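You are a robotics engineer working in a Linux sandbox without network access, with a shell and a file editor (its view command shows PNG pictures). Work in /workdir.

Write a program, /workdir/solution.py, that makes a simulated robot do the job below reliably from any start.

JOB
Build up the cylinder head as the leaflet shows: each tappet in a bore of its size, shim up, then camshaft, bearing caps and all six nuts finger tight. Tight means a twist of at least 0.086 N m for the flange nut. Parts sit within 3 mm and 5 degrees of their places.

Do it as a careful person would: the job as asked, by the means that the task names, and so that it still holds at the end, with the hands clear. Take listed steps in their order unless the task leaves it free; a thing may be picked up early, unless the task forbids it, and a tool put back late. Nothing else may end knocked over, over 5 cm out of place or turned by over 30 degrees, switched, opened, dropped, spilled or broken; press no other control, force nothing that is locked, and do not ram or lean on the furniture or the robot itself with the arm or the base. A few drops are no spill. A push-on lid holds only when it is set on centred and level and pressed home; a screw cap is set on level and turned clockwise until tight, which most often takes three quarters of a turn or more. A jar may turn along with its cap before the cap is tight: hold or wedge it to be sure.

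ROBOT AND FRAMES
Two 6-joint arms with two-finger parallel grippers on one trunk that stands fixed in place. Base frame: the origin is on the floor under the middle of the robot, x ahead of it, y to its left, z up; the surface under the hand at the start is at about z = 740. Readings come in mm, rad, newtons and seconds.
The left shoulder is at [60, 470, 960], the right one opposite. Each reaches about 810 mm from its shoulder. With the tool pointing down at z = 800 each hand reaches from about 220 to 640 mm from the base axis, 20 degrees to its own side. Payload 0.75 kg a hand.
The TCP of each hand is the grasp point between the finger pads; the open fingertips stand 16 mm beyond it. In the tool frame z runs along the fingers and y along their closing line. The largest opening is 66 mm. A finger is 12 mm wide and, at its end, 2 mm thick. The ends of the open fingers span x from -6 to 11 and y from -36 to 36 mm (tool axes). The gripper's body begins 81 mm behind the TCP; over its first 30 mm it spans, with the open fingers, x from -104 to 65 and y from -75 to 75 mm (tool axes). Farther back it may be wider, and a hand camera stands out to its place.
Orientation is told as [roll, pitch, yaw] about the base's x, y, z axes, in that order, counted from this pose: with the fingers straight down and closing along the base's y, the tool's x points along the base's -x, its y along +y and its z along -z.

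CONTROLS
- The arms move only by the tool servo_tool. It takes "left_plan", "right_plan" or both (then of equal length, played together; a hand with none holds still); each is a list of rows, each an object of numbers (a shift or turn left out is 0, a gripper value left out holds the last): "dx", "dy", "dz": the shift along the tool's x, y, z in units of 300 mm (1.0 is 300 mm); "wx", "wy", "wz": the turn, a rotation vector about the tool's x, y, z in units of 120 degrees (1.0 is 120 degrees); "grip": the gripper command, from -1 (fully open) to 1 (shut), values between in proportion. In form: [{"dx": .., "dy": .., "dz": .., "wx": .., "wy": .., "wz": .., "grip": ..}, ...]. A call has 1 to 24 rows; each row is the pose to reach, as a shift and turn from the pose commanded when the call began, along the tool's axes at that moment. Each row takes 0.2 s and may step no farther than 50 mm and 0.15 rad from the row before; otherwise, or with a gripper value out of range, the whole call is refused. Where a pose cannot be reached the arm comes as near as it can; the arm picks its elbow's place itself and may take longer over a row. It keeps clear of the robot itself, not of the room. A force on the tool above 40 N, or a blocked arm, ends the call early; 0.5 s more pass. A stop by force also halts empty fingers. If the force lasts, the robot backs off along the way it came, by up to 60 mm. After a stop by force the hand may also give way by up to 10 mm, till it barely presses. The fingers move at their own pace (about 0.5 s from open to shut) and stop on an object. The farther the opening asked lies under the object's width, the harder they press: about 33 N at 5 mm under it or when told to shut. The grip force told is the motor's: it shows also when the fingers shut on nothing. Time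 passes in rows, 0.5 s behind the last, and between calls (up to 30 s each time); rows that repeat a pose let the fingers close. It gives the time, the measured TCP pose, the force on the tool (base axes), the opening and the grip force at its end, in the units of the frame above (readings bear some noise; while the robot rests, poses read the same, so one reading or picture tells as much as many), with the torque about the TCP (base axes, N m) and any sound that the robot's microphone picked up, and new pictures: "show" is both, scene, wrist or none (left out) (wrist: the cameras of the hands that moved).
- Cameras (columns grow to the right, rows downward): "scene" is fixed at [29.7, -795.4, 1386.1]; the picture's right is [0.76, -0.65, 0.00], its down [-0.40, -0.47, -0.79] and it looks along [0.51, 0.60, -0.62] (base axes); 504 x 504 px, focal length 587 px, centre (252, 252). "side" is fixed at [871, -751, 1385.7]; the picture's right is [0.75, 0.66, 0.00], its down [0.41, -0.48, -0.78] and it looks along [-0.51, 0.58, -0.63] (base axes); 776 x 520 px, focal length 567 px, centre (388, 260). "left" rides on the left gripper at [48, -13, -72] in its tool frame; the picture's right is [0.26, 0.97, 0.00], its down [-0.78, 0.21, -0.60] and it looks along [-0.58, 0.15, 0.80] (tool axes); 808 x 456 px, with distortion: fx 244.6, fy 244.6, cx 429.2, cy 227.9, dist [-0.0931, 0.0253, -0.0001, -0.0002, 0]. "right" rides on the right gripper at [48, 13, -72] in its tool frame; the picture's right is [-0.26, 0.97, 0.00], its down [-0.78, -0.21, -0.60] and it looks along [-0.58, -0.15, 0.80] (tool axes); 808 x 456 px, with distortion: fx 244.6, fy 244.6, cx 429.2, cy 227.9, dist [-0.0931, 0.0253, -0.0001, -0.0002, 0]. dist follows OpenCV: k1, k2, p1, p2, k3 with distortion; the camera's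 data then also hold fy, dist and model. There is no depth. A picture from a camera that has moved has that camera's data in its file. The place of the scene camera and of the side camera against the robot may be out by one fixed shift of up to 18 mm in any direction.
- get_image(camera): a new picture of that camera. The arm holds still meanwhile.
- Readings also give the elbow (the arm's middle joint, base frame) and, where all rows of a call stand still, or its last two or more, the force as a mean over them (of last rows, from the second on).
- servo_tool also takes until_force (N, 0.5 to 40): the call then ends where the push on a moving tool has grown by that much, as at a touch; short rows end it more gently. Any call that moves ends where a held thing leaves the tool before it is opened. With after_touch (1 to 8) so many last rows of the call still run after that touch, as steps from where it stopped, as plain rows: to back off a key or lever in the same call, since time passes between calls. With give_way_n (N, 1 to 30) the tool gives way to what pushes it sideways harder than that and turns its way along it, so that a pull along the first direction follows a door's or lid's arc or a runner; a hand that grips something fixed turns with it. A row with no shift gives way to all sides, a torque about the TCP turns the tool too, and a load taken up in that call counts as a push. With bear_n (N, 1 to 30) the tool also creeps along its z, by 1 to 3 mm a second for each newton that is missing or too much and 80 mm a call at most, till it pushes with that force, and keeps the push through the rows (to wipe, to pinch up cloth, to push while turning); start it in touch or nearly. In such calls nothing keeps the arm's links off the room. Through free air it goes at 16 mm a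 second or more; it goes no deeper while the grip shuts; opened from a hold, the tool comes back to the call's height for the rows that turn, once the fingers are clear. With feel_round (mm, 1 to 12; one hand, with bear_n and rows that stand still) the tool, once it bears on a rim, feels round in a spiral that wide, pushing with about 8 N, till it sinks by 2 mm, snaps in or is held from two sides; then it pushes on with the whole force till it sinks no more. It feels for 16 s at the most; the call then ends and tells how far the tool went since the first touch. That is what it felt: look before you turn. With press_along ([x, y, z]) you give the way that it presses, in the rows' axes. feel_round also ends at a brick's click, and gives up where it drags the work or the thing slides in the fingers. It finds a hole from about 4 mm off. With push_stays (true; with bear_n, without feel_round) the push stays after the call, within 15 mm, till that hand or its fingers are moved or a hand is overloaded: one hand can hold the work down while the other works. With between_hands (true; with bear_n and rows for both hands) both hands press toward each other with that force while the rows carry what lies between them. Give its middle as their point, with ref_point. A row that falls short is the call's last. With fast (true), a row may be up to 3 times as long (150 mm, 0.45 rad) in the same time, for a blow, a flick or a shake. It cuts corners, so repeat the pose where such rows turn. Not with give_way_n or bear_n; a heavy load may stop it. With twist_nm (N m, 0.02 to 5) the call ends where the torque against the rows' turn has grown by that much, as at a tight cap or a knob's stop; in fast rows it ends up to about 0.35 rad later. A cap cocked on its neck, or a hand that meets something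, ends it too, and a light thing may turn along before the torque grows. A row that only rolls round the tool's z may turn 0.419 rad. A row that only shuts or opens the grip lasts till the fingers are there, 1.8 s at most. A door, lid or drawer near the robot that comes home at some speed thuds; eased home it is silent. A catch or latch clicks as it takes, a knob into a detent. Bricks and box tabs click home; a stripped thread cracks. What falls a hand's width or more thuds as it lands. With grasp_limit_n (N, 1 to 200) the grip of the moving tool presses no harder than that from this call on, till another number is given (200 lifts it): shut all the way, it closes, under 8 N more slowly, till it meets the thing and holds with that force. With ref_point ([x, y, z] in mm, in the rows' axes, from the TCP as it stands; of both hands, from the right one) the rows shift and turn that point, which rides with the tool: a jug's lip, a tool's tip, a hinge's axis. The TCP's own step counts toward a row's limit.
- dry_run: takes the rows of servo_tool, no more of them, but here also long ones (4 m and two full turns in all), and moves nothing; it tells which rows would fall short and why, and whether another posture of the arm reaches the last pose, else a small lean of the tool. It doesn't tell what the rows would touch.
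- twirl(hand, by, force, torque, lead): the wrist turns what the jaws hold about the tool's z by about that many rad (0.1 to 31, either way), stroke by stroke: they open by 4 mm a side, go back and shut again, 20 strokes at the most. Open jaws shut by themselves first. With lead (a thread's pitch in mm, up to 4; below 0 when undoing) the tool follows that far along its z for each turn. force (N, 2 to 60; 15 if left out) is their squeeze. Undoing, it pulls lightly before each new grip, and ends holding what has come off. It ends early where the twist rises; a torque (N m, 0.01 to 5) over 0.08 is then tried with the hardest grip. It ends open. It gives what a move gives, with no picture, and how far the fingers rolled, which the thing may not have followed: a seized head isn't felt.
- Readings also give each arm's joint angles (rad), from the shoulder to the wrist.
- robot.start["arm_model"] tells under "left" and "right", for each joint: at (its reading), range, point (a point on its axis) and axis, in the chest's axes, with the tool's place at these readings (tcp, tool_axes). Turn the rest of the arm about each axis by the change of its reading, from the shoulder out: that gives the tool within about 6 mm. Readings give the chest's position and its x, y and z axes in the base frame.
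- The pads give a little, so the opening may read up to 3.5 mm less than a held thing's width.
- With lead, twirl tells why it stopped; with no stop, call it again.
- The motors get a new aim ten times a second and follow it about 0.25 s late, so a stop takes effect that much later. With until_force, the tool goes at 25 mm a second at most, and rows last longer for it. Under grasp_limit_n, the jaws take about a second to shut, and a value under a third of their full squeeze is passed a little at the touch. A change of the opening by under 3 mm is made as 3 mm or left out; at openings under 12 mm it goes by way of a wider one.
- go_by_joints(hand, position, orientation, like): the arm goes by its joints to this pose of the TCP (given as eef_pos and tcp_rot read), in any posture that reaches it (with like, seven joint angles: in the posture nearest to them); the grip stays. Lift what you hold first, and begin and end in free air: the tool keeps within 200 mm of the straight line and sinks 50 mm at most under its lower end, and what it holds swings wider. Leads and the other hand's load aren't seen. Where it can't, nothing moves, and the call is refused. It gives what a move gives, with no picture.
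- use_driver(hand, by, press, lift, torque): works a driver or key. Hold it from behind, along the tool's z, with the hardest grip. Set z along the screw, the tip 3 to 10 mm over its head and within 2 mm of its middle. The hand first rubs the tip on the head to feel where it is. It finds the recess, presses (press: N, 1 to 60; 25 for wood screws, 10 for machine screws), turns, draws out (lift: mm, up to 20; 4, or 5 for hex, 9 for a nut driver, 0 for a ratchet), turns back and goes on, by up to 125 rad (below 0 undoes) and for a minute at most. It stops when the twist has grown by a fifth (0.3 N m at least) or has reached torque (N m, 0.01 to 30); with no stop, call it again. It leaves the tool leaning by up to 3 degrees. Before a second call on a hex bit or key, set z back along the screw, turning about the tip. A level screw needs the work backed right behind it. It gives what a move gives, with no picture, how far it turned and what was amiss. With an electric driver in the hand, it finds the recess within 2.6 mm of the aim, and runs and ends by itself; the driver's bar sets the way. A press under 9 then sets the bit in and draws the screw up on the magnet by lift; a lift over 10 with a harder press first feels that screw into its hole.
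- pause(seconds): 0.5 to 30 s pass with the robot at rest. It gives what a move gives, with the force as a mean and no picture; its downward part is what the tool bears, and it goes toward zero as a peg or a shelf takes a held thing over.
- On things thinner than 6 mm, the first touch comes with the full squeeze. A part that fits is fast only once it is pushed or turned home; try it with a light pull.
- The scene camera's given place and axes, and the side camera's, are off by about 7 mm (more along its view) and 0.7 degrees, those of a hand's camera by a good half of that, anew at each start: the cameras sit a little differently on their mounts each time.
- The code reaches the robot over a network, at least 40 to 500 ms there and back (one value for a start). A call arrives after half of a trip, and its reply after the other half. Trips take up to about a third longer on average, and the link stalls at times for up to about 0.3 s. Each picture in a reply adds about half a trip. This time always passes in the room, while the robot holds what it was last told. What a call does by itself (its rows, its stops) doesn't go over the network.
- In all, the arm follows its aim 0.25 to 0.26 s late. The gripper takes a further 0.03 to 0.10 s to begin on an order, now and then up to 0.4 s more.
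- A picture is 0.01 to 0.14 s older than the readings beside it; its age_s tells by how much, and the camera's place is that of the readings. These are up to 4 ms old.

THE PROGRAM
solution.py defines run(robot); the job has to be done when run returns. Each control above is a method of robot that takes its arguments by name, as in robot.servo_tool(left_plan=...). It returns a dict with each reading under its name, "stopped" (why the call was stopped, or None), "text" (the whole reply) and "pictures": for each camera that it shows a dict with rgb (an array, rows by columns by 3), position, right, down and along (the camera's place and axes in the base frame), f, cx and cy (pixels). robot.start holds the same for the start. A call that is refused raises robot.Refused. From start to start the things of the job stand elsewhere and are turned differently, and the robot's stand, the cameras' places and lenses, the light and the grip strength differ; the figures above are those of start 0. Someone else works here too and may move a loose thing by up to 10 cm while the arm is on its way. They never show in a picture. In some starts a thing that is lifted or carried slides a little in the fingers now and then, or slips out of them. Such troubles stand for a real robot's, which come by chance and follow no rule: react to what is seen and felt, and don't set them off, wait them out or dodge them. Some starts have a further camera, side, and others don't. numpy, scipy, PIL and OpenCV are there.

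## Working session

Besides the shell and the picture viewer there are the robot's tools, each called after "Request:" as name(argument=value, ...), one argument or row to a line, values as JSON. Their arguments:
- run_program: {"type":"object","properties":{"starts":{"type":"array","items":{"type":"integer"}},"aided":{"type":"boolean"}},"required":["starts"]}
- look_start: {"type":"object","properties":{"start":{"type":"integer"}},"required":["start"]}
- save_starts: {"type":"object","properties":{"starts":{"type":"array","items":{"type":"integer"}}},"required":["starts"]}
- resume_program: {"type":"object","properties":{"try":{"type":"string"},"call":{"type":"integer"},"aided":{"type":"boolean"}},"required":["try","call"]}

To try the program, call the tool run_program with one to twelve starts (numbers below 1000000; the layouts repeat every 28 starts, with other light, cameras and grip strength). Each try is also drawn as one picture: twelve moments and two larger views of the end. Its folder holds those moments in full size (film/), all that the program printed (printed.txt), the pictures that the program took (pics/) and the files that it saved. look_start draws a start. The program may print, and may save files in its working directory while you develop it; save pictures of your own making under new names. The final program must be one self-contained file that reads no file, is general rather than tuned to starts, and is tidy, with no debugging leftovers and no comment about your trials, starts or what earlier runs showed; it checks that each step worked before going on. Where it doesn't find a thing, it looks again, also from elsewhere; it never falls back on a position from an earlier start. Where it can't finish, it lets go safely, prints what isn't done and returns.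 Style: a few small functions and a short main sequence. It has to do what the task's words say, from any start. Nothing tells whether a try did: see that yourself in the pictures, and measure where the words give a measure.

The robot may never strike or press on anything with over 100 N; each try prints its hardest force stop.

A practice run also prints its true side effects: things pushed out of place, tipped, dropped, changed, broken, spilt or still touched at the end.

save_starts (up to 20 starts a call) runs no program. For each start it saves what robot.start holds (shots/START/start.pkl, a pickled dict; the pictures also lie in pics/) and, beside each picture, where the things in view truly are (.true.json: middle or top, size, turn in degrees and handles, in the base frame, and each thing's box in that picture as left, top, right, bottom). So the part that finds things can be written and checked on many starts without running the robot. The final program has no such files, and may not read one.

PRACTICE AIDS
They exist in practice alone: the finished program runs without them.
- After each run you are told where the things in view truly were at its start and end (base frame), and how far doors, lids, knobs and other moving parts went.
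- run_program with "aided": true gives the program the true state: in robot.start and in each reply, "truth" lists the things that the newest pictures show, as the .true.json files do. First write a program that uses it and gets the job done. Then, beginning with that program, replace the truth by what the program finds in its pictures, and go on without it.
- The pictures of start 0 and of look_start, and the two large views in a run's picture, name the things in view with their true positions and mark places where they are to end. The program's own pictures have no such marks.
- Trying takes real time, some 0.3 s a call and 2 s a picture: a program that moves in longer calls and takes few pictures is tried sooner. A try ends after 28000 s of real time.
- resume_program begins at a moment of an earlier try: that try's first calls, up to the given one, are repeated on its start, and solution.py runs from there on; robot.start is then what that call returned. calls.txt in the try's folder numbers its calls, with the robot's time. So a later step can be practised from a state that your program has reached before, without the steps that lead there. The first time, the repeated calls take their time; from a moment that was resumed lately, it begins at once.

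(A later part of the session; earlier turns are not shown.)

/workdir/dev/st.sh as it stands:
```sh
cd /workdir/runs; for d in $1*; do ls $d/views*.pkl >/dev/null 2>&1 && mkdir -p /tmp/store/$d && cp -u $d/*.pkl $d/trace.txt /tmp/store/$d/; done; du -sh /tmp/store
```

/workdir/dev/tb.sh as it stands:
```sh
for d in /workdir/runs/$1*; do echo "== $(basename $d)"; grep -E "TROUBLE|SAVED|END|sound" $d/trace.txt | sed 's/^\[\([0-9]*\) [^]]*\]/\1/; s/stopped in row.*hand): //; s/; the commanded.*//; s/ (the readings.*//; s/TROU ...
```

Request:
run_program(
  starts=[170,174,176,178,179,180,184,186,189,190,191,193],
  aided=true,
)

```text
start 170: the program ran to its end; ended at 2351 s after 1139 calls; force stops 0; side effects: none; picture: runs/045_start170/film.png
truly, at the start (base frame, mm): large tappet middle [382.0, 295.0, 757.0], turned -102.0 degrees; small tappet middle [368.0, 226.0, 757.0], turned -102.0 degrees; large tappet middle [307.0, 239.0, 757.0], turned -102.0 degrees; small tappet middle [443.0, 282.0, 757.0], turned -102.0 degrees; large tappet middle [321.0, 308.0, 757.0], turned -102.0 degrees; small tappet middle [428.0, 214.0, 757.0], turned -102.0 degrees; camshaft middle [293.0, -45.0, 780.0], turned -93.0 degrees; bearing cap middle [532.0, -298.0, 754.0], turned -94.0 degrees; bearing cap middle [528.0, -356.0, 754.0], turned -94.0 degrees; bearing cap middle [524.0, -414.0, 754.0], turned -94.0 degrees; flange nut middle [453.0, -293.0, 750.0], turned -94.0 degrees; flange nut middle [407.0, -290.0, 750.0], turned -94.0 degrees; flange nut middle [449.0, -351.0, 750.0], turned -94.0 degrees; flange nut middle [403.0, -347.0, 750.0], turned -94.0 degrees; flange nut middle [445.0, -408.0, 750.0], turned -94.0 degrees; flange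 nut middle [399.0, -405.0, 750.0], turned -94.0 degrees
truly, at the end (base frame, mm): large tappet middle [450.0, -34.0, 811.0], turned 3.0 degrees; small tappet middle [450.0, -86.0, 811.0], turned 45.0 degrees; small tappet middle [450.0, 6.0, 811.0], turned -1.0 degrees; large tappet middle [450.0, 58.0, 811.0], turned -1.0 degrees; small tappet middle [450.0, -178.0, 811.0], turned -38.0 degrees; camshaft middle [450.0, -42.0, 842.0], turned -90.0 degrees; bearing cap middle [450.0, -153.0, 852.0], turned -90.0 degrees; bearing cap middle [450.0, -60.0, 852.0], turned -90.0 degrees; bearing cap middle [450.0, 31.0, 852.0], turned 90.0 degrees; flange nut middle [473.0, -152.0, 868.0], turned 19.0 degrees; flange nut middle [473.0, -60.0, 868.0], turned 169.0 degrees; flange nut middle [473.0, 32.0, 868.0], turned -171.0 degrees; flange nut middle [427.0, -152.0, 868.0], turned 19.0 degrees; flange nut middle [427.0, 32.0, 868.0], turned -143.0 degrees; flange nut middle [427.0, -60.0, 868.0], turned 168.0 degrees; green cap tray middle [476.0, -352.0, 746.0], turned -94.0 degrees

start 174: the program ran to its end; ended at 2430 s after 1221 calls; force stops 0; side effects: none; picture: runs/045_start174/film.png
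truly, at the start (base frame, mm): large tappet middle [633.0, 299.0, 757.0], turned -83.0 degrees; small tappet middle [642.0, 229.0, 757.0], turned -83.0 degrees; large tappet middle [581.0, 221.0, 757.0], turned -83.0 degrees; small tappet middle [695.0, 307.0, 757.0], turned -83.0 degrees; large tappet middle [572.0, 291.0, 757.0], turned -83.0 degrees; small tappet middle [704.0, 237.0, 757.0], turned -83.0 degrees; camshaft middle [374.0, -35.0, 780.0], turned -99.0 degrees; bearing cap middle [599.0, -361.0, 754.0], turned -99.0 degrees; bearing cap middle [591.0, -418.0, 754.0], turned -99.0 degrees; bearing cap middle [582.0, -476.0, 754.0], turned -99.0 degrees; flange nut middle [521.0, -349.0, 750.0], turned -99.0 degrees; flange nut middle [476.0, -342.0, 750.0], turned -99.0 degrees; flange nut middle [513.0, -406.0, 750.0], turned -99.0 degrees; flange nut middle [467.0, -400.0, 750.0], turned -99.0 degrees; flange nut middle [504.0, -464.0, 750.0], turned -99.0 degrees; flange nut middle [459.0, -457.0, 750.0], turned -99.0 degrees
truly, at the end (base frame, mm): large tappet middle [550.0, 58.0, 811.0], turned -162.0 degrees; small tappet middle [550.0, -178.0, 811.0], turned -46.0 degrees; large tappet middle [550.0, -126.0, 811.0], turned -93.0 degrees; small tappet middle [550.0, 6.0, 811.0], turned -67.0 degrees; large tappet middle [550.0, -34.0, 811.0], turned -73.0 degrees; small tappet middle [550.0, -86.0, 811.0], turned -48.0 degrees; camshaft middle [550.0, -42.0, 842.0], turned -90.0 degrees; bearing cap middle [550.0, -152.0, 852.0], turned -90.0 degrees; bearing cap middle [550.0, -61.0, 852.0], turned -90.0 degrees; bearing cap middle [550.0, 31.0, 852.0], turned -90.0 degrees; flange nut middle [573.0, -152.0, 868.0], turned 0.0 degrees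; flange nut middle [573.0, -60.0, 868.0], turned 9.0 degrees; flange nut middle [573.0, 32.0, 868.0], turned -111.0 degrees; flange nut middle [527.0, -152.0, 868.0], turned 169.0 degrees; flange nut middle [527.0, -60.0, 868.0], turned -2.0 degrees; flange nut middle [527.0, 32.0, 868.0], turned 9.0 degrees

start 176: the program ran to its end; ended at 1863 s after 646 calls; force stops 0; side effects: none; picture: runs/045_start176/film.png
truly, at the start (base frame, mm): large tappet middle [495.0, 288.0, 757.0], turned -57.0 degrees; small tappet middle [533.0, 229.0, 757.0], turned -57.0 degrees; large tappet middle [481.0, 195.0, 757.0], turned -57.0 degrees; small tappet middle [547.0, 321.0, 757.0], turned -57.0 degrees; large tappet middle [443.0, 254.0, 757.0], turned -57.0 degrees; small tappet middle [585.0, 262.0, 757.0], turned -57.0 degrees; camshaft middle [371.0, -91.0, 780.0], turned -89.0 degrees; bearing cap middle [647.0, -370.0, 754.0], turned -109.0 degrees; bearing cap middle [628.0, -425.0, 754.0], turned -109.0 degrees; bearing cap middle [609.0, -479.0, 754.0], turned -109.0 degrees; flange nut middle [572.0, -344.0, 750.0], turned -109.0 degrees; flange nut middle [529.0, -329.0, 750.0], turned -109.0 degrees; flange nut middle [553.0, -399.0, 750.0], turned -109.0 degrees; flange nut middle [510.0, -383.0, 750.0], turned -109.0 degrees; flange nut middle [534.0, -453.0, 750.0], turned -109.0 degrees; flange nut middle [491.0, -438.0, 750.0], turned -109.0 degrees
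truly, at the end (base frame, mm): large tappet middle [550.0, 58.0, 811.0], turned -170.0 degrees; small tappet middle [550.0, -178.0, 811.0], turned -71.0 degrees; large tappet middle [550.0, -126.0, 811.0], turned -39.0 degrees; small tappet middle [550.0, 6.0, 811.0], turned 39.0 degrees; large tappet middle [550.0, -34.0, 811.0], turned -16.0 degrees; small tappet middle [550.0, -86.0, 811.0], turned 16.0 degrees; camshaft middle [395.0, -56.0, 797.0], turned -89.0 degrees; bearing cap middle [647.0, -370.0, 754.0], turned -109.0 degrees; bearing cap middle [628.0, -425.0, 754.0], turned -109.0 degrees; bearing cap middle [609.0, -479.0, 754.0], turned -109.0 degrees; flange nut middle [572.0, -344.0, 750.0], turned -109.0 degrees; flange nut middle [529.0, -329.0, 750.0], turned -109.0 degrees; flange nut middle [553.0, -399.0, 750.0], turned -109.0 degrees; flange nut middle [510.0, -383.0, 750.0], turned -109.0 degrees; flange nut middle [534.0, -453.0, 750.0], turned -109.0 degrees; flange nut middle [491.0, -438.0, 750.0], turned -109.0 degrees
Stopped: a camshaft is nowhere to be seen. Not done: camshaft, bearing cap, bearing cap, bearing cap, flange nut, flange nut, flange nut, flange nut, flange nut, flange nut

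start 178: the program ran to its end; ended at 2893 s after 1364 calls; force stops 0; side effects: none; picture: runs/045_start178/film.png
truly, at the start (base frame, mm): large tappet middle [509.0, 360.0, 757.0], turned -100.0 degrees; small tappet middle [497.0, 291.0, 757.0], turned -100.0 degrees; large tappet middle [436.0, 302.0, 757.0], turned -100.0 degrees; small tappet middle [570.0, 350.0, 757.0], turned -100.0 degrees; large tappet middle [448.0, 371.0, 757.0], turned -100.0 degrees; small tappet middle [558.0, 281.0, 757.0], turned -100.0 degrees; camshaft middle [327.0, 52.0, 780.0], turned -89.0 degrees; bearing cap middle [577.0, -233.0, 754.0], turned -74.0 degrees; bearing cap middle [594.0, -289.0, 754.0], turned -74.0 degrees; bearing cap middle [610.0, -345.0, 754.0], turned -74.0 degrees; flange nut middle [502.0, -255.0, 750.0], turned -74.0 degrees; flange nut middle [457.0, -268.0, 750.0], turned -74.0 degrees; flange nut middle [518.0, -311.0, 750.0], turned -74.0 degrees; flange nut middle [474.0, -324.0, 750.0], turned -74.0 degrees; flange nut middle [534.0, -367.0, 750.0], turned -74.0 degrees; flange nut middle [490.0, -380.0, 750.0], turned -74.0 degrees
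truly, at the end (base frame, mm): large tappet middle [500.0, 66.0, 811.0], turned 131.0 degrees; small tappet middle [500.0, 14.0, 811.0], turned -114.0 degrees; large tappet middle [500.0, -26.0, 811.0], turned 121.0 degrees; small tappet middle [500.0, 106.0, 811.0], turned 3.0 degrees; large tappet middle [500.0, 158.0, 811.0], turned -11.0 degrees; small tappet middle [500.0, -78.0, 811.0], turned -93.0 degrees; camshaft middle [500.0, 59.0, 842.0], turned -90.0 degrees; bearing cap middle [501.0, -52.0, 852.0], turned -90.0 degrees; bearing cap middle [501.0, 39.0, 852.0], turned 90.0 degrees; bearing cap middle [500.0, 133.0, 852.0], turned 90.0 degrees; flange nut middle [523.0, -52.0, 868.0], turned 0.0 degrees; flange nut middle [523.0, 40.0, 868.0], turned 11.0 degrees; flange nut middle [523.0, 132.0, 868.0], turned -9.0 degrees; flange nut middle [477.0, -52.0, 868.0], turned 60.0 degrees; flange nut middle [477.0, 40.0, 868.0], turned -111.0 degrees; flange nut middle [477.0, 132.0, 868.0], turned 20.0 degrees

start 179: the program ran to its end; ended at 2445 s after 1286 calls; force stops 0; side effects: none; picture: runs/045_start179/film.png
truly, at the start (base frame, mm): large tappet middle [531.0, 259.0, 757.0], turned -71.0 degrees; small tappet middle [554.0, 193.0, 757.0], turned -71.0 degrees; large tappet middle [496.0, 173.0, 757.0], turned -71.0 degrees; small tappet middle [590.0, 279.0, 757.0], turned -71.0 degrees; large tappet middle [473.0, 239.0, 757.0], turned -71.0 degrees; small tappet middle [613.0, 213.0, 757.0], turned -71.0 degrees; camshaft middle [458.0, -117.0, 780.0], turned -91.0 degrees; bearing cap middle [628.0, -371.0, 754.0], turned -98.0 degrees; bearing cap middle [620.0, -429.0, 754.0], turned -98.0 degrees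; bearing cap middle [612.0, -486.0, 754.0], turned -98.0 degrees; flange nut middle [550.0, -361.0, 750.0], turned -98.0 degrees; flange nut middle [504.0, -355.0, 750.0], turned -98.0 degrees; flange nut middle [542.0, -418.0, 750.0], turned -98.0 degrees; flange nut middle [496.0, -412.0, 750.0], turned -98.0 degrees; flange nut middle [534.0, -476.0, 750.0], turned -98.0 degrees; flange nut middle [488.0, -469.0, 750.0], turned -98.0 degrees
truly, at the end (base frame, mm): large tappet middle [600.0, 8.0, 811.0], turned -162.0 degrees; small tappet middle [600.0, -228.0, 811.0], turned 15.0 degrees; large tappet middle [600.0, -176.0, 811.0], turned 178.0 degrees; small tappet middle [600.0, -44.0, 811.0], turned -16.0 degrees; large tappet middle [600.0, -84.0, 811.0], turned -4.0 degrees; small tappet middle [600.0, -136.0, 811.0], turned 10.0 degrees; camshaft middle [600.0, -92.0, 842.0], turned -90.0 degrees; bearing cap middle [600.0, -202.0, 852.0], turned -90.0 degrees; bearing cap middle [600.0, -111.0, 852.0], turned -90.0 degrees; bearing cap middle [600.0, -18.0, 852.0], turned -89.0 degrees; flange nut middle [623.0, -202.0, 868.0], turned -1.0 degrees; flange nut middle [623.0, -110.0, 868.0], turned -10.0 degrees; flange nut middle [623.0, -18.0, 868.0], turned 11.0 degrees; flange nut middle [577.0, -202.0, 868.0], turned 169.0 degrees; flange nut middle [577.0, -110.0, 868.0], turned -1.0 degrees; flange nut middle [577.0, -18.0, 868.0], turned -1.0 degrees

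start 180: the program ran to its end; ended at 2687 s after 1125 calls; force stops 0; side effects: none; picture: runs/045_start180/film.png
truly, at the start (base frame, mm): large tappet middle [539.0, 359.0, 757.0], turned -70.0 degrees; small tappet middle [562.0, 293.0, 757.0], turned -70.0 degrees; large tappet middle [504.0, 272.0, 757.0], turned -70.0 degrees; small tappet middle [597.0, 379.0, 757.0], turned -70.0 degrees; large tappet middle [480.0, 338.0, 757.0], turned -70.0 degrees; small tappet middle [621.0, 313.0, 757.0], turned -70.0 degrees; camshaft middle [413.0, 6.0, 780.0], turned -95.0 degrees; bearing cap middle [681.0, -296.0, 754.0], turned -122.0 degrees; bearing cap middle [650.0, -345.0, 754.0], turned -122.0 degrees; bearing cap middle [619.0, -394.0, 754.0], turned -122.0 degrees; flange nut middle [615.0, -254.0, 750.0], turned -122.0 degrees; flange nut middle [576.0, -229.0, 750.0], turned -122.0 degrees; flange nut middle [584.0, -303.0, 750.0], turned -122.0 degrees; flange nut middle [545.0, -278.0, 750.0], turned -122.0 degrees; flange nut middle [553.0, -352.0, 750.0], turned -122.0 degrees; flange nut middle [514.0, -327.0, 750.0], turned -122.0 degrees
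truly, at the end (base frame, mm): large tappet middle [600.0, 108.0, 811.0], turned -55.0 degrees; small tappet middle [600.0, -36.0, 811.0], turned 21.0 degrees; large tappet middle [600.0, -76.0, 811.0], turned -86.0 degrees; small tappet middle [600.0, 56.0, 811.0], turned -46.0 degrees; large tappet middle [600.0, 16.0, 811.0], turned 175.0 degrees; small tappet middle [600.0, -128.0, 811.0], turned -77.0 degrees; camshaft middle [600.0, 9.0, 842.0], turned -90.0 degrees; bearing cap middle [600.0, -103.0, 853.0], turned -90.0 degrees; bearing cap middle [600.0, -11.0, 853.0], turned -90.0 degrees; bearing cap middle [600.0, 83.0, 853.0], turned 90.0 degrees; flange nut middle [623.0, -10.0, 868.0], turned -170.0 degrees; flange nut middle [584.0, -303.0, 750.0], turned -122.0 degrees; flange nut middle [553.0, -352.0, 750.0], turned -122.0 degrees; flange nut middle [514.0, -327.0, 750.0], turned -122.0 degrees; red tappet tray middle [550.0, 326.0, 746.0], turned -70.0 degrees; green cap tray middle [606.0, -317.0, 746.0], turned -122.0 degrees
Stopped: a flange nut is nowhere to be seen. Not done: flange nut, flange nut, flange nut, flange nut

start 184: the program ran to its end; ended at 2439 s after 1159 calls; force stops 0; side effects: none; picture: runs/045_start184/film.png
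truly, at the start (base frame, mm): large tappet middle [451.0, 213.0, 757.0], turned -72.0 degrees; small tappet middle [473.0, 147.0, 757.0], turned -72.0 degrees; large tappet middle [415.0, 127.0, 757.0], turned -72.0 degrees; small tappet middle [510.0, 233.0, 757.0], turned -72.0 degrees; large tappet middle [393.0, 194.0, 757.0], turned -72.0 degrees; small tappet middle [532.0, 166.0, 757.0], turned -72.0 degrees; camshaft middle [392.0, -115.0, 780.0], turned -86.0 degrees; bearing cap middle [533.0, -384.0, 754.0], turned -78.0 degrees; bearing cap middle [545.0, -441.0, 754.0], turned -78.0 degrees; bearing cap middle [557.0, -498.0, 754.0], turned -78.0 degrees; flange nut middle [456.0, -400.0, 750.0], turned -78.0 degrees; flange nut middle [411.0, -410.0, 750.0], turned -78.0 degrees; flange nut middle [468.0, -457.0, 750.0], turned -78.0 degrees; flange nut middle [423.0, -466.0, 750.0], turned -78.0 degrees; flange nut middle [479.0, -514.0, 750.0], turned -78.0 degrees; flange nut middle [434.0, -523.0, 750.0], turned -78.0 degrees
truly, at the end (base frame, mm): large tappet middle [550.0, -84.0, 811.0], turned -48.0 degrees; small tappet middle [550.0, -228.0, 811.0], turned -43.0 degrees; large tappet middle [550.0, -176.0, 811.0], turned -179.0 degrees; small tappet middle [550.0, -44.0, 811.0], turned -90.0 degrees; large tappet middle [550.0, 8.0, 811.0], turned -22.0 degrees; small tappet middle [550.0, -136.0, 811.0], turned -69.0 degrees; camshaft middle [550.0, -92.0, 842.0], turned -90.0 degrees; bearing cap middle [550.0, -202.0, 852.0], turned -91.0 degrees; bearing cap middle [550.0, -110.0, 852.0], turned -90.0 degrees; bearing cap middle [550.0, -18.0, 852.0], turned -91.0 degrees; flange nut middle [573.0, -202.0, 868.0], turned 62.0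 degrees; flange nut middle [573.0, -110.0, 868.0], turned 61.0 degrees; flange nut middle [573.0, -18.0, 868.0], turned 71.0 degrees; flange nut middle [527.0, -202.0, 868.0], turned 150.0 degrees; flange nut middle [527.0, -110.0, 868.0], turned 61.0 degrees; flange nut middle [527.0, -18.0, 868.0], turned 61.0 degrees

start 186: the program ran to its end; ended at 2368 s after 1194 calls; force stops 0; side effects: none; picture: runs/045_start186/film.png
truly, at the start (base frame, mm): large tappet middle [597.0, 357.0, 757.0], turned -121.0 degrees; small tappet middle [561.0, 297.0, 757.0], turned -121.0 degrees; large tappet middle [508.0, 329.0, 757.0], turned -121.0 degrees; small tappet middle [650.0, 325.0, 757.0], turned -121.0 degrees; large tappet middle [544.0, 389.0, 757.0], turned -121.0 degrees; small tappet middle [614.0, 265.0, 757.0], turned -121.0 degrees; camshaft middle [351.0, -32.0, 780.0], turned -89.0 degrees; bearing cap middle [631.0, -287.0, 754.0], turned -96.0 degrees; bearing cap middle [626.0, -345.0, 754.0], turned -96.0 degrees; bearing cap middle [620.0, -402.0, 754.0], turned -96.0 degrees; flange nut middle [553.0, -279.0, 750.0], turned -96.0 degrees; flange nut middle [507.0, -275.0, 750.0], turned -96.0 degrees; flange nut middle [547.0, -337.0, 750.0], turned -96.0 degrees; flange nut middle [501.0, -333.0, 750.0], turned -96.0 degrees; flange nut middle [541.0, -395.0, 750.0], turned -96.0 degrees; flange nut middle [496.0, -390.0, 750.0], turned -96.0 degrees
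truly, at the end (base frame, mm): large tappet middle [550.0, 16.0, 811.0], turned -117.0 degrees; small tappet middle [550.0, -36.0, 811.0], turned -142.0 degrees; large tappet middle [550.0, -76.0, 811.0], turned 134.0 degrees; small tappet middle [550.0, 56.0, 811.0], turned -151.0 degrees; large tappet middle [550.0, 108.0, 811.0], turned 124.0 degrees; small tappet middle [550.0, -128.0, 811.0], turned -95.0 degrees; camshaft middle [550.0, 9.0, 842.0], turned -90.0 degrees; bearing cap middle [550.0, -101.0, 852.0], turned -90.0 degrees; bearing cap middle [550.0, -10.0, 852.0], turned -90.0 degrees; bearing cap middle [550.0, 81.0, 852.0], turned 90.0 degrees; flange nut middle [573.0, -102.0, 868.0], turned -52.0 degrees; flange nut middle [573.0, -10.0, 868.0], turned 9.0 degrees; flange nut middle [573.0, 82.0, 868.0], turned -142.0 degrees; flange nut middle [527.0, -102.0, 868.0], turned -3.0 degrees; flange nut middle [527.0, 82.0, 868.0], turned -113.0 degrees; flange nut middle [527.0, -10.0, 868.0], turned -3.0 degrees

start 189: the program ran to its end; ended at 1701 s after 558 calls; force stops 0; side effects: ch rest on the floor; ch cam on the floor; picture: runs/045_start189/film.png
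truly, at the start (base frame, mm): large tappet middle [633.0, 400.0, 757.0], turned -96.0 degrees; small tappet middle [625.0, 331.0, 757.0], turned -96.0 degrees; large tappet middle [564.0, 338.0, 757.0], turned -96.0 degrees; small tappet middle [695.0, 393.0, 757.0], turned -96.0 degrees; large tappet middle [572.0, 407.0, 757.0], turned -96.0 degrees; small tappet middle [687.0, 324.0, 757.0], turned -96.0 degrees; camshaft middle [464.0, 7.0, 780.0], turned -91.0 degrees; bearing cap middle [610.0, -254.0, 754.0], turned -101.0 degrees; bearing cap middle [599.0, -311.0, 754.0], turned -101.0 degrees; bearing cap middle [588.0, -368.0, 754.0], turned -101.0 degrees; flange nut middle [533.0, -239.0, 750.0], turned -101.0 degrees; flange nut middle [488.0, -230.0, 750.0], turned -101.0 degrees; flange nut middle [522.0, -296.0, 750.0], turned -101.0 degrees; flange nut middle [477.0, -287.0, 750.0], turned -101.0 degrees; flange nut middle [511.0, -353.0, 750.0], turned -101.0 degrees; flange nut middle [466.0, -344.0, 750.0], turned -101.0 degrees
truly, at the end (base frame, mm): large tappet middle [600.0, 66.0, 811.0], turned -113.0 degrees; small tappet middle [600.0, -78.0, 811.0], turned -115.0 degrees; large tappet middle [600.0, -26.0, 811.0], turned 176.0 degrees; small tappet middle [600.0, 106.0, 811.0], turned -122.0 degrees; large tappet middle [600.0, 158.0, 811.0], turned 150.0 degrees; small tappet middle [600.0, 14.0, 811.0], turned -120.0 degrees; camshaft middle [302.0, 274.0, 23.0], turned 162.0 degrees; bearing cap middle [607.0, -262.0, 754.0], turned -99.0 degrees; bearing cap middle [598.0, -319.0, 754.0], turned -99.0 degrees; bearing cap middle [589.0, -376.0, 754.0], turned -99.0 degrees; flange nut middle [529.0, -248.0, 750.0], turned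 -97.0 degrees; flange nut middle [484.0, -241.0, 750.0], turned -98.0 degrees; flange nut middle [520.0, -306.0, 750.0], turned -98.0 degrees; flange nut middle [474.0, -298.0, 750.0], turned -98.0 degrees; flange nut middle [511.0, -363.0, 750.0], turned -98.0 degrees; flange nut middle [465.0, -355.0, 750.0], turned -98.0 degrees
Stopped: a camshaft is nowhere to be seen. Not done: camshaft, bearing cap, bearing cap, bearing cap, flange nut, flange nut, flange nut, flange nut, flange nut, flange nut

start 190: the program ran to its end; ended at 2398 s after 1245 calls; force stops 0; side effects: none; picture: runs/045_start190/film.png
truly, at the start (base frame, mm): large tappet middle [466.0, 200.0, 757.0], turned -80.0 degrees; small tappet middle [478.0, 131.0, 757.0], turned -80.0 degrees; large tappet middle [417.0, 120.0, 757.0], turned -80.0 degrees; small tappet middle [527.0, 211.0, 757.0], turned -80.0 degrees; large tappet middle [405.0, 189.0, 757.0], turned -80.0 degrees; small tappet middle [539.0, 142.0, 757.0], turned -80.0 degrees; camshaft middle [284.0, -102.0, 780.0], turned -87.0 degrees; bearing cap middle [553.0, -355.0, 754.0], turned -92.0 degrees; bearing cap middle [551.0, -413.0, 754.0], turned -92.0 degrees; bearing cap middle [549.0, -471.0, 754.0], turned -92.0 degrees; flange nut middle [474.0, -352.0, 750.0], turned -92.0 degrees; flange nut middle [428.0, -351.0, 750.0], turned -92.0 degrees; flange nut middle [472.0, -410.0, 750.0], turned -92.0 degrees; flange nut middle [426.0, -409.0, 750.0], turned -92.0 degrees; flange nut middle [470.0, -468.0, 750.0], turned -92.0 degrees; flange nut middle [424.0, -467.0, 750.0], turned -92.0 degrees
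truly, at the end (base frame, mm): large tappet middle [450.0, 8.0, 811.0], turned -176.0 degrees; small tappet middle [450.0, -228.0, 811.0], turned -110.0 degrees; large tappet middle [450.0, -176.0, 811.0], turned 171.0 degrees; small tappet middle [450.0, -44.0, 811.0], turned 149.0 degrees; large tappet middle [450.0, -84.0, 811.0], turned -35.0 degrees; small tappet middle [450.0, -136.0, 811.0], turned -95.0 degrees; camshaft middle [450.0, -92.0, 842.0], turned -90.0 degrees; bearing cap middle [450.0, -203.0, 852.0], turned -90.0 degrees; bearing cap middle [450.0, -110.0, 852.0], turned -91.0 degrees; bearing cap middle [450.0, -18.0, 852.0], turned -90.0 degrees; flange nut middle [473.0, -202.0, 868.0], turned 31.0 degrees; flange nut middle [473.0, -110.0, 868.0], turned -179.0 degrees; flange nut middle [473.0, -18.0, 868.0], turned -169.0 degrees; flange nut middle [427.0, -202.0, 868.0], turned 22.0 degrees; flange nut middle [427.0, -18.0, 868.0], turned -169.0 degrees; flange nut middle [427.0, -110.0, 868.0], turned 80.0 degrees

start 191: the program ran to its end; ended at 2563 s after 1122 calls; force stops 0; side effects: ch rest on the floor; ch cap2 on the floor; picture: runs/045_start191/film.png
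truly, at the start (base frame, mm): large tappet middle [658.0, 279.0, 757.0], turned -128.0 degrees; small tappet middle [615.0, 224.0, 757.0], turned -128.0 degrees; large tappet middle [566.0, 262.0, 757.0], turned -128.0 degrees; small tappet middle [707.0, 241.0, 757.0], turned -128.0 degrees; large tappet middle [609.0, 317.0, 757.0], turned -128.0 degrees; small tappet middle [664.0, 186.0, 757.0], turned -128.0 degrees; camshaft middle [434.0, -86.0, 780.0], turned -92.0 degrees; bearing cap middle [647.0, -371.0, 754.0], turned -102.0 degrees; bearing cap middle [634.0, -427.0, 754.0], turned -102.0 degrees; bearing cap middle [622.0, -484.0, 754.0], turned -102.0 degrees; flange nut middle [570.0, -354.0, 750.0], turned -102.0 degrees; flange nut middle [525.0, -344.0, 750.0], turned -102.0 degrees; flange nut middle [557.0, -410.0, 750.0], turned -102.0 degrees; flange nut middle [512.0, -400.0, 750.0], turned -102.0 degrees; flange nut middle [545.0, -467.0, 750.0], turned -102.0 degrees; flange nut middle [500.0, -457.0, 750.0], turned -102.0 degrees
truly, at the end (base frame, mm): large tappet middle [600.0, -34.0, 811.0], turned 158.0 degrees; small tappet middle [600.0, -86.0, 811.0], turned -124.0 degrees; large tappet middle [600.0, -126.0, 811.0], turned -64.0 degrees; small tappet middle [600.0, 6.0, 811.0], turned -143.0 degrees; large tappet middle [600.0, 58.0, 811.0], turned 144.0 degrees; small tappet middle [600.0, -178.0, 811.0], turned -73.0 degrees; camshaft middle [600.0, -41.0, 842.0], turned -90.0 degrees; bearing cap middle [600.0, -153.0, 853.0], turned -90.0 degrees; bearing cap middle [600.0, -60.0, 853.0], turned -89.0 degrees; bearing cap middle [306.0, -68.0, 8.0], turned 56.0 degrees; flange nut middle [570.0, -354.0, 750.0],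 turned -102.0 degrees; flange nut middle [525.0, -344.0, 750.0], turned -102.0 degrees; flange nut middle [557.0, -410.0, 750.0], turned -102.0 degrees; flange nut middle [512.0, -400.0, 750.0], turned -102.0 degrees; flange nut middle [545.0, -467.0, 750.0], turned -102.0 degrees; flange nut middle [500.0, -457.0, 750.0], turned -102.0 degrees
The cradle is still out of place.
Stopped: a bearing cap is nowhere to be seen. Not done: bearing cap, flange nut, flange nut, flange nut, flange nut, flange nut, flange nut

start 193: the program ran to its end; ended at 2580 s after 1358 calls; force stops 3, the hardest at 40 N; side effects: none; picture: runs/045_start193/film.png
truly, at the start (base frame, mm): large tappet middle [635.0, 384.0, 757.0], turned -94.0 degrees; small tappet middle [630.0, 314.0, 757.0], turned -94.0 degrees; large tappet middle [568.0, 318.0, 757.0], turned -94.0 degrees; small tappet middle [696.0, 380.0, 757.0], turned -94.0 degrees; large tappet middle [573.0, 388.0, 757.0], turned -94.0 degrees; small tappet middle [692.0, 310.0, 757.0], turned -94.0 degrees; camshaft middle [428.0, 4.0, 780.0], turned -92.0 degrees; bearing cap middle [679.0, -292.0, 754.0], turned -105.0 degrees; bearing cap middle [663.0, -348.0, 754.0], turned -105.0 degrees; bearing cap middle [648.0, -404.0, 754.0], turned -105.0 degrees; flange nut middle [602.0, -271.0, 750.0], turned -105.0 degrees; flange nut middle [558.0, -259.0, 750.0], turned -105.0 degrees; flange nut middle [587.0, -327.0, 750.0], turned -105.0 degrees; flange nut middle [543.0, -315.0, 750.0], turned -105.0 degrees; flange nut middle [571.0, -383.0, 750.0], turned -105.0 degrees; flange nut middle [527.0, -371.0, 750.0], turned -105.0 degrees
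truly, at the end (base frame, mm): large tappet middle [600.0, 16.0, 811.0], turned 178.0 degrees; small tappet middle [600.0, -128.0, 811.0], turned -37.0 degrees; large tappet middle [600.0, -76.0, 811.0], turned -133.0 degrees; small tappet middle [600.0, 56.0, 811.0], turned -120.0 degrees; large tappet middle [600.0, 108.0, 811.0], turned -99.0 degrees; small tappet middle [600.0, -36.0, 811.0], turned -107.0 degrees; camshaft middle [600.0, 8.0, 842.0], turned -90.0 degrees; bearing cap middle [600.0, -102.0, 852.0], turned -90.0 degrees; bearing cap middle [600.0, -9.0, 852.0], turned -91.0 degrees; bearing cap middle [600.0, 81.0, 852.0], turned 90.0 degrees; flange nut middle [623.0, -10.0, 868.0], turned -48.0 degrees; flange nut middle [623.0, -102.0, 868.0], turned -60.0 degrees; flange nut middle [577.0, 82.0, 868.0], turned -52.0 degrees; flange nut middle [623.0, 82.0, 868.0], turned -9.0 degrees; flange nut middle [577.0, -10.0, 868.0], turned -1.0 degrees; flange nut middle [577.0, -102.0, 868.0], turned 0.0 degrees
```

```bash
cd /workdir; sh dev/st.sh 045; sh dev/tb.sh 045 | cut -c1-900
```

```text
5.8G	/tmp/store
== 045_start170
#f [55 large tappet is not where it was] #0 #1 #2 #3 #4 #5 [365 fingers missed the camshaft] [372 camshaft has turned] #6 #7 #8 #9 [529 flange nut has turned] #10 [633 flange nut has turned] #11 #12 [832 flange nut has turned] #13 #14 [1040 flange nut has turned] #15 [1139 END 0] 
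== 045_start174
#f #0 #1 #2 #3 #4 #5 #6 #7 #8 #9 [611 flange nut has turned] #10 [710 flange nut has turned] #11 [812 flange nut has turned] #12 [926 flange nut has turned] #13 #14 #15 [1221 END 0] 
== 045_start176
#f #0 #1 #2 #3 #4 #5 [432 camshaft was DROPPED] [642 TROUBLE a camshaft is nowhere to be seen] [646 END 10] 
== 045_start178
#f #0 [105 !! sound ['heard: thud']] [105 held thing left the tool] #1 #2 #3 #4 [326 small tappet is not where it was] [347 held thing left the tool] #5 [503 camshaft has slid in the fingers] [509 camshaft was DROPPED] #6 #7 #8 #9 #10 #11 [932 flange nut has turned] #12 [1065 flange nut has turned] #13 #14 #15 [1364 END 0] 
== 045_start179
#f [168 fingers missed the large tappet] [169 TROUBLE no way to bring the large tappet to its place] [182 TROUBLE no way to bring the large tappet to its place] #0 #1 #2 #3 #4 #5 #6 #7 #8 #9 [712 flange nut has turned] #10 #11 #12 #13 #14 #15 [1286 END 0] 
== 045_start180
#f #0 #1 #2 [222 small tappet is not where it was] #3 #4 #5 #6 #7 #8 #9 #10 #11 [935 flange nut is gone] [1121 TROUBLE a flange nut is nowhere to be seen] [1125 END 4] 
== 045_start184
#f #0 #1 #2 #3 #4 [330 held thing left the tool] #5 #6 #7 #8 #9 #10 #11 [742 flange nut has turned] #12 [936 flange nut is not tight] #13 [954 flange nut has turned] #14 [1057 flange nut has turned] #15 [1159 END 0] 
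== 045_start186
#f #0 [96 large tappet is not where it was] #1 #2 #3 #4 #5 #6 #7 #8 #9 #10 #11 [761 flange nut has slid in the fingers] [766 flange nut has slid in the fingers] #12 #13 [988 flange nut has turned] #14 [1089 flange nut has turned] #15 [1194 END 0] 
== 045_start189
#f #0 #1 #2 #3 #4 #5 [324 !! sound ['heard: thud, thud']] [324 held thing left the tool] [326 !! sound ['heard: thud']] [554 TROUBLE a camshaft is nowhere to be seen] [558 END 10] 
== 045_start190
#f #0 #1 #2 #3 #4 [290 small tappet is not where it was] #5 #6 #7 #8 #9 #10 #11 #12 [957 flange nut has turned] #13 #14 #15 [1245 END 0] 
== 045_start191
#f #0 #1 #2 #3 #4 #5 [422 !! sound ['heard: thud']] [423 !! sound ['heard: thud, thud']] [425 camshaft was DROPPED] [442 camshaft has turned] #6 #7 #8 [642 !! sound ['heard: thud, thud']] [648 bearing cap has turned] [653 bearing cap is not where it was] [881 bearing cap has turned] [889 bearing cap is not where it was] [1118 TROUBLE a bearing cap is nowhere to be seen] [1122 END 7] 
== 045_start193
#f #0 #1 #2 #3 #4 #5 [383 camshaft has turned] [422 force on the tool passed its limit at 40 N] [445 force on the tool passed its limit at 40 N] #6 #7 #8 #9 #10 #11 #12 [946 force on the tool passed its limit at 40 N] [954 flange nut is not where it was] [1006 flange nut has slid in the fingers] #13 #14 #15 [1358 END 0] 
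```

```bash
cd /workdir && ls && wc -l src/*.py && ls runs | tail -20
```

```text
__pycache__
dev
pics
runs
shots
solution.py
src
start0
tmp
  112 src/1_geometry.py
  295 src/2_shapes.py
  202 src/3_vision.py
  316 src/4_arm.py
  110 src/5_parts.py
  293 src/6_plan.py
  528 src/7_job.py
 1856 total
044_start17
044_start2
044_start21
044_start24
044_start4
044_start6
044_start7
044_start9
045_start170
045_start174
045_start176
045_start178
045_start179
045_start180
045_start184
045_start186
045_start189
045_start190
045_start191
045_start193
```

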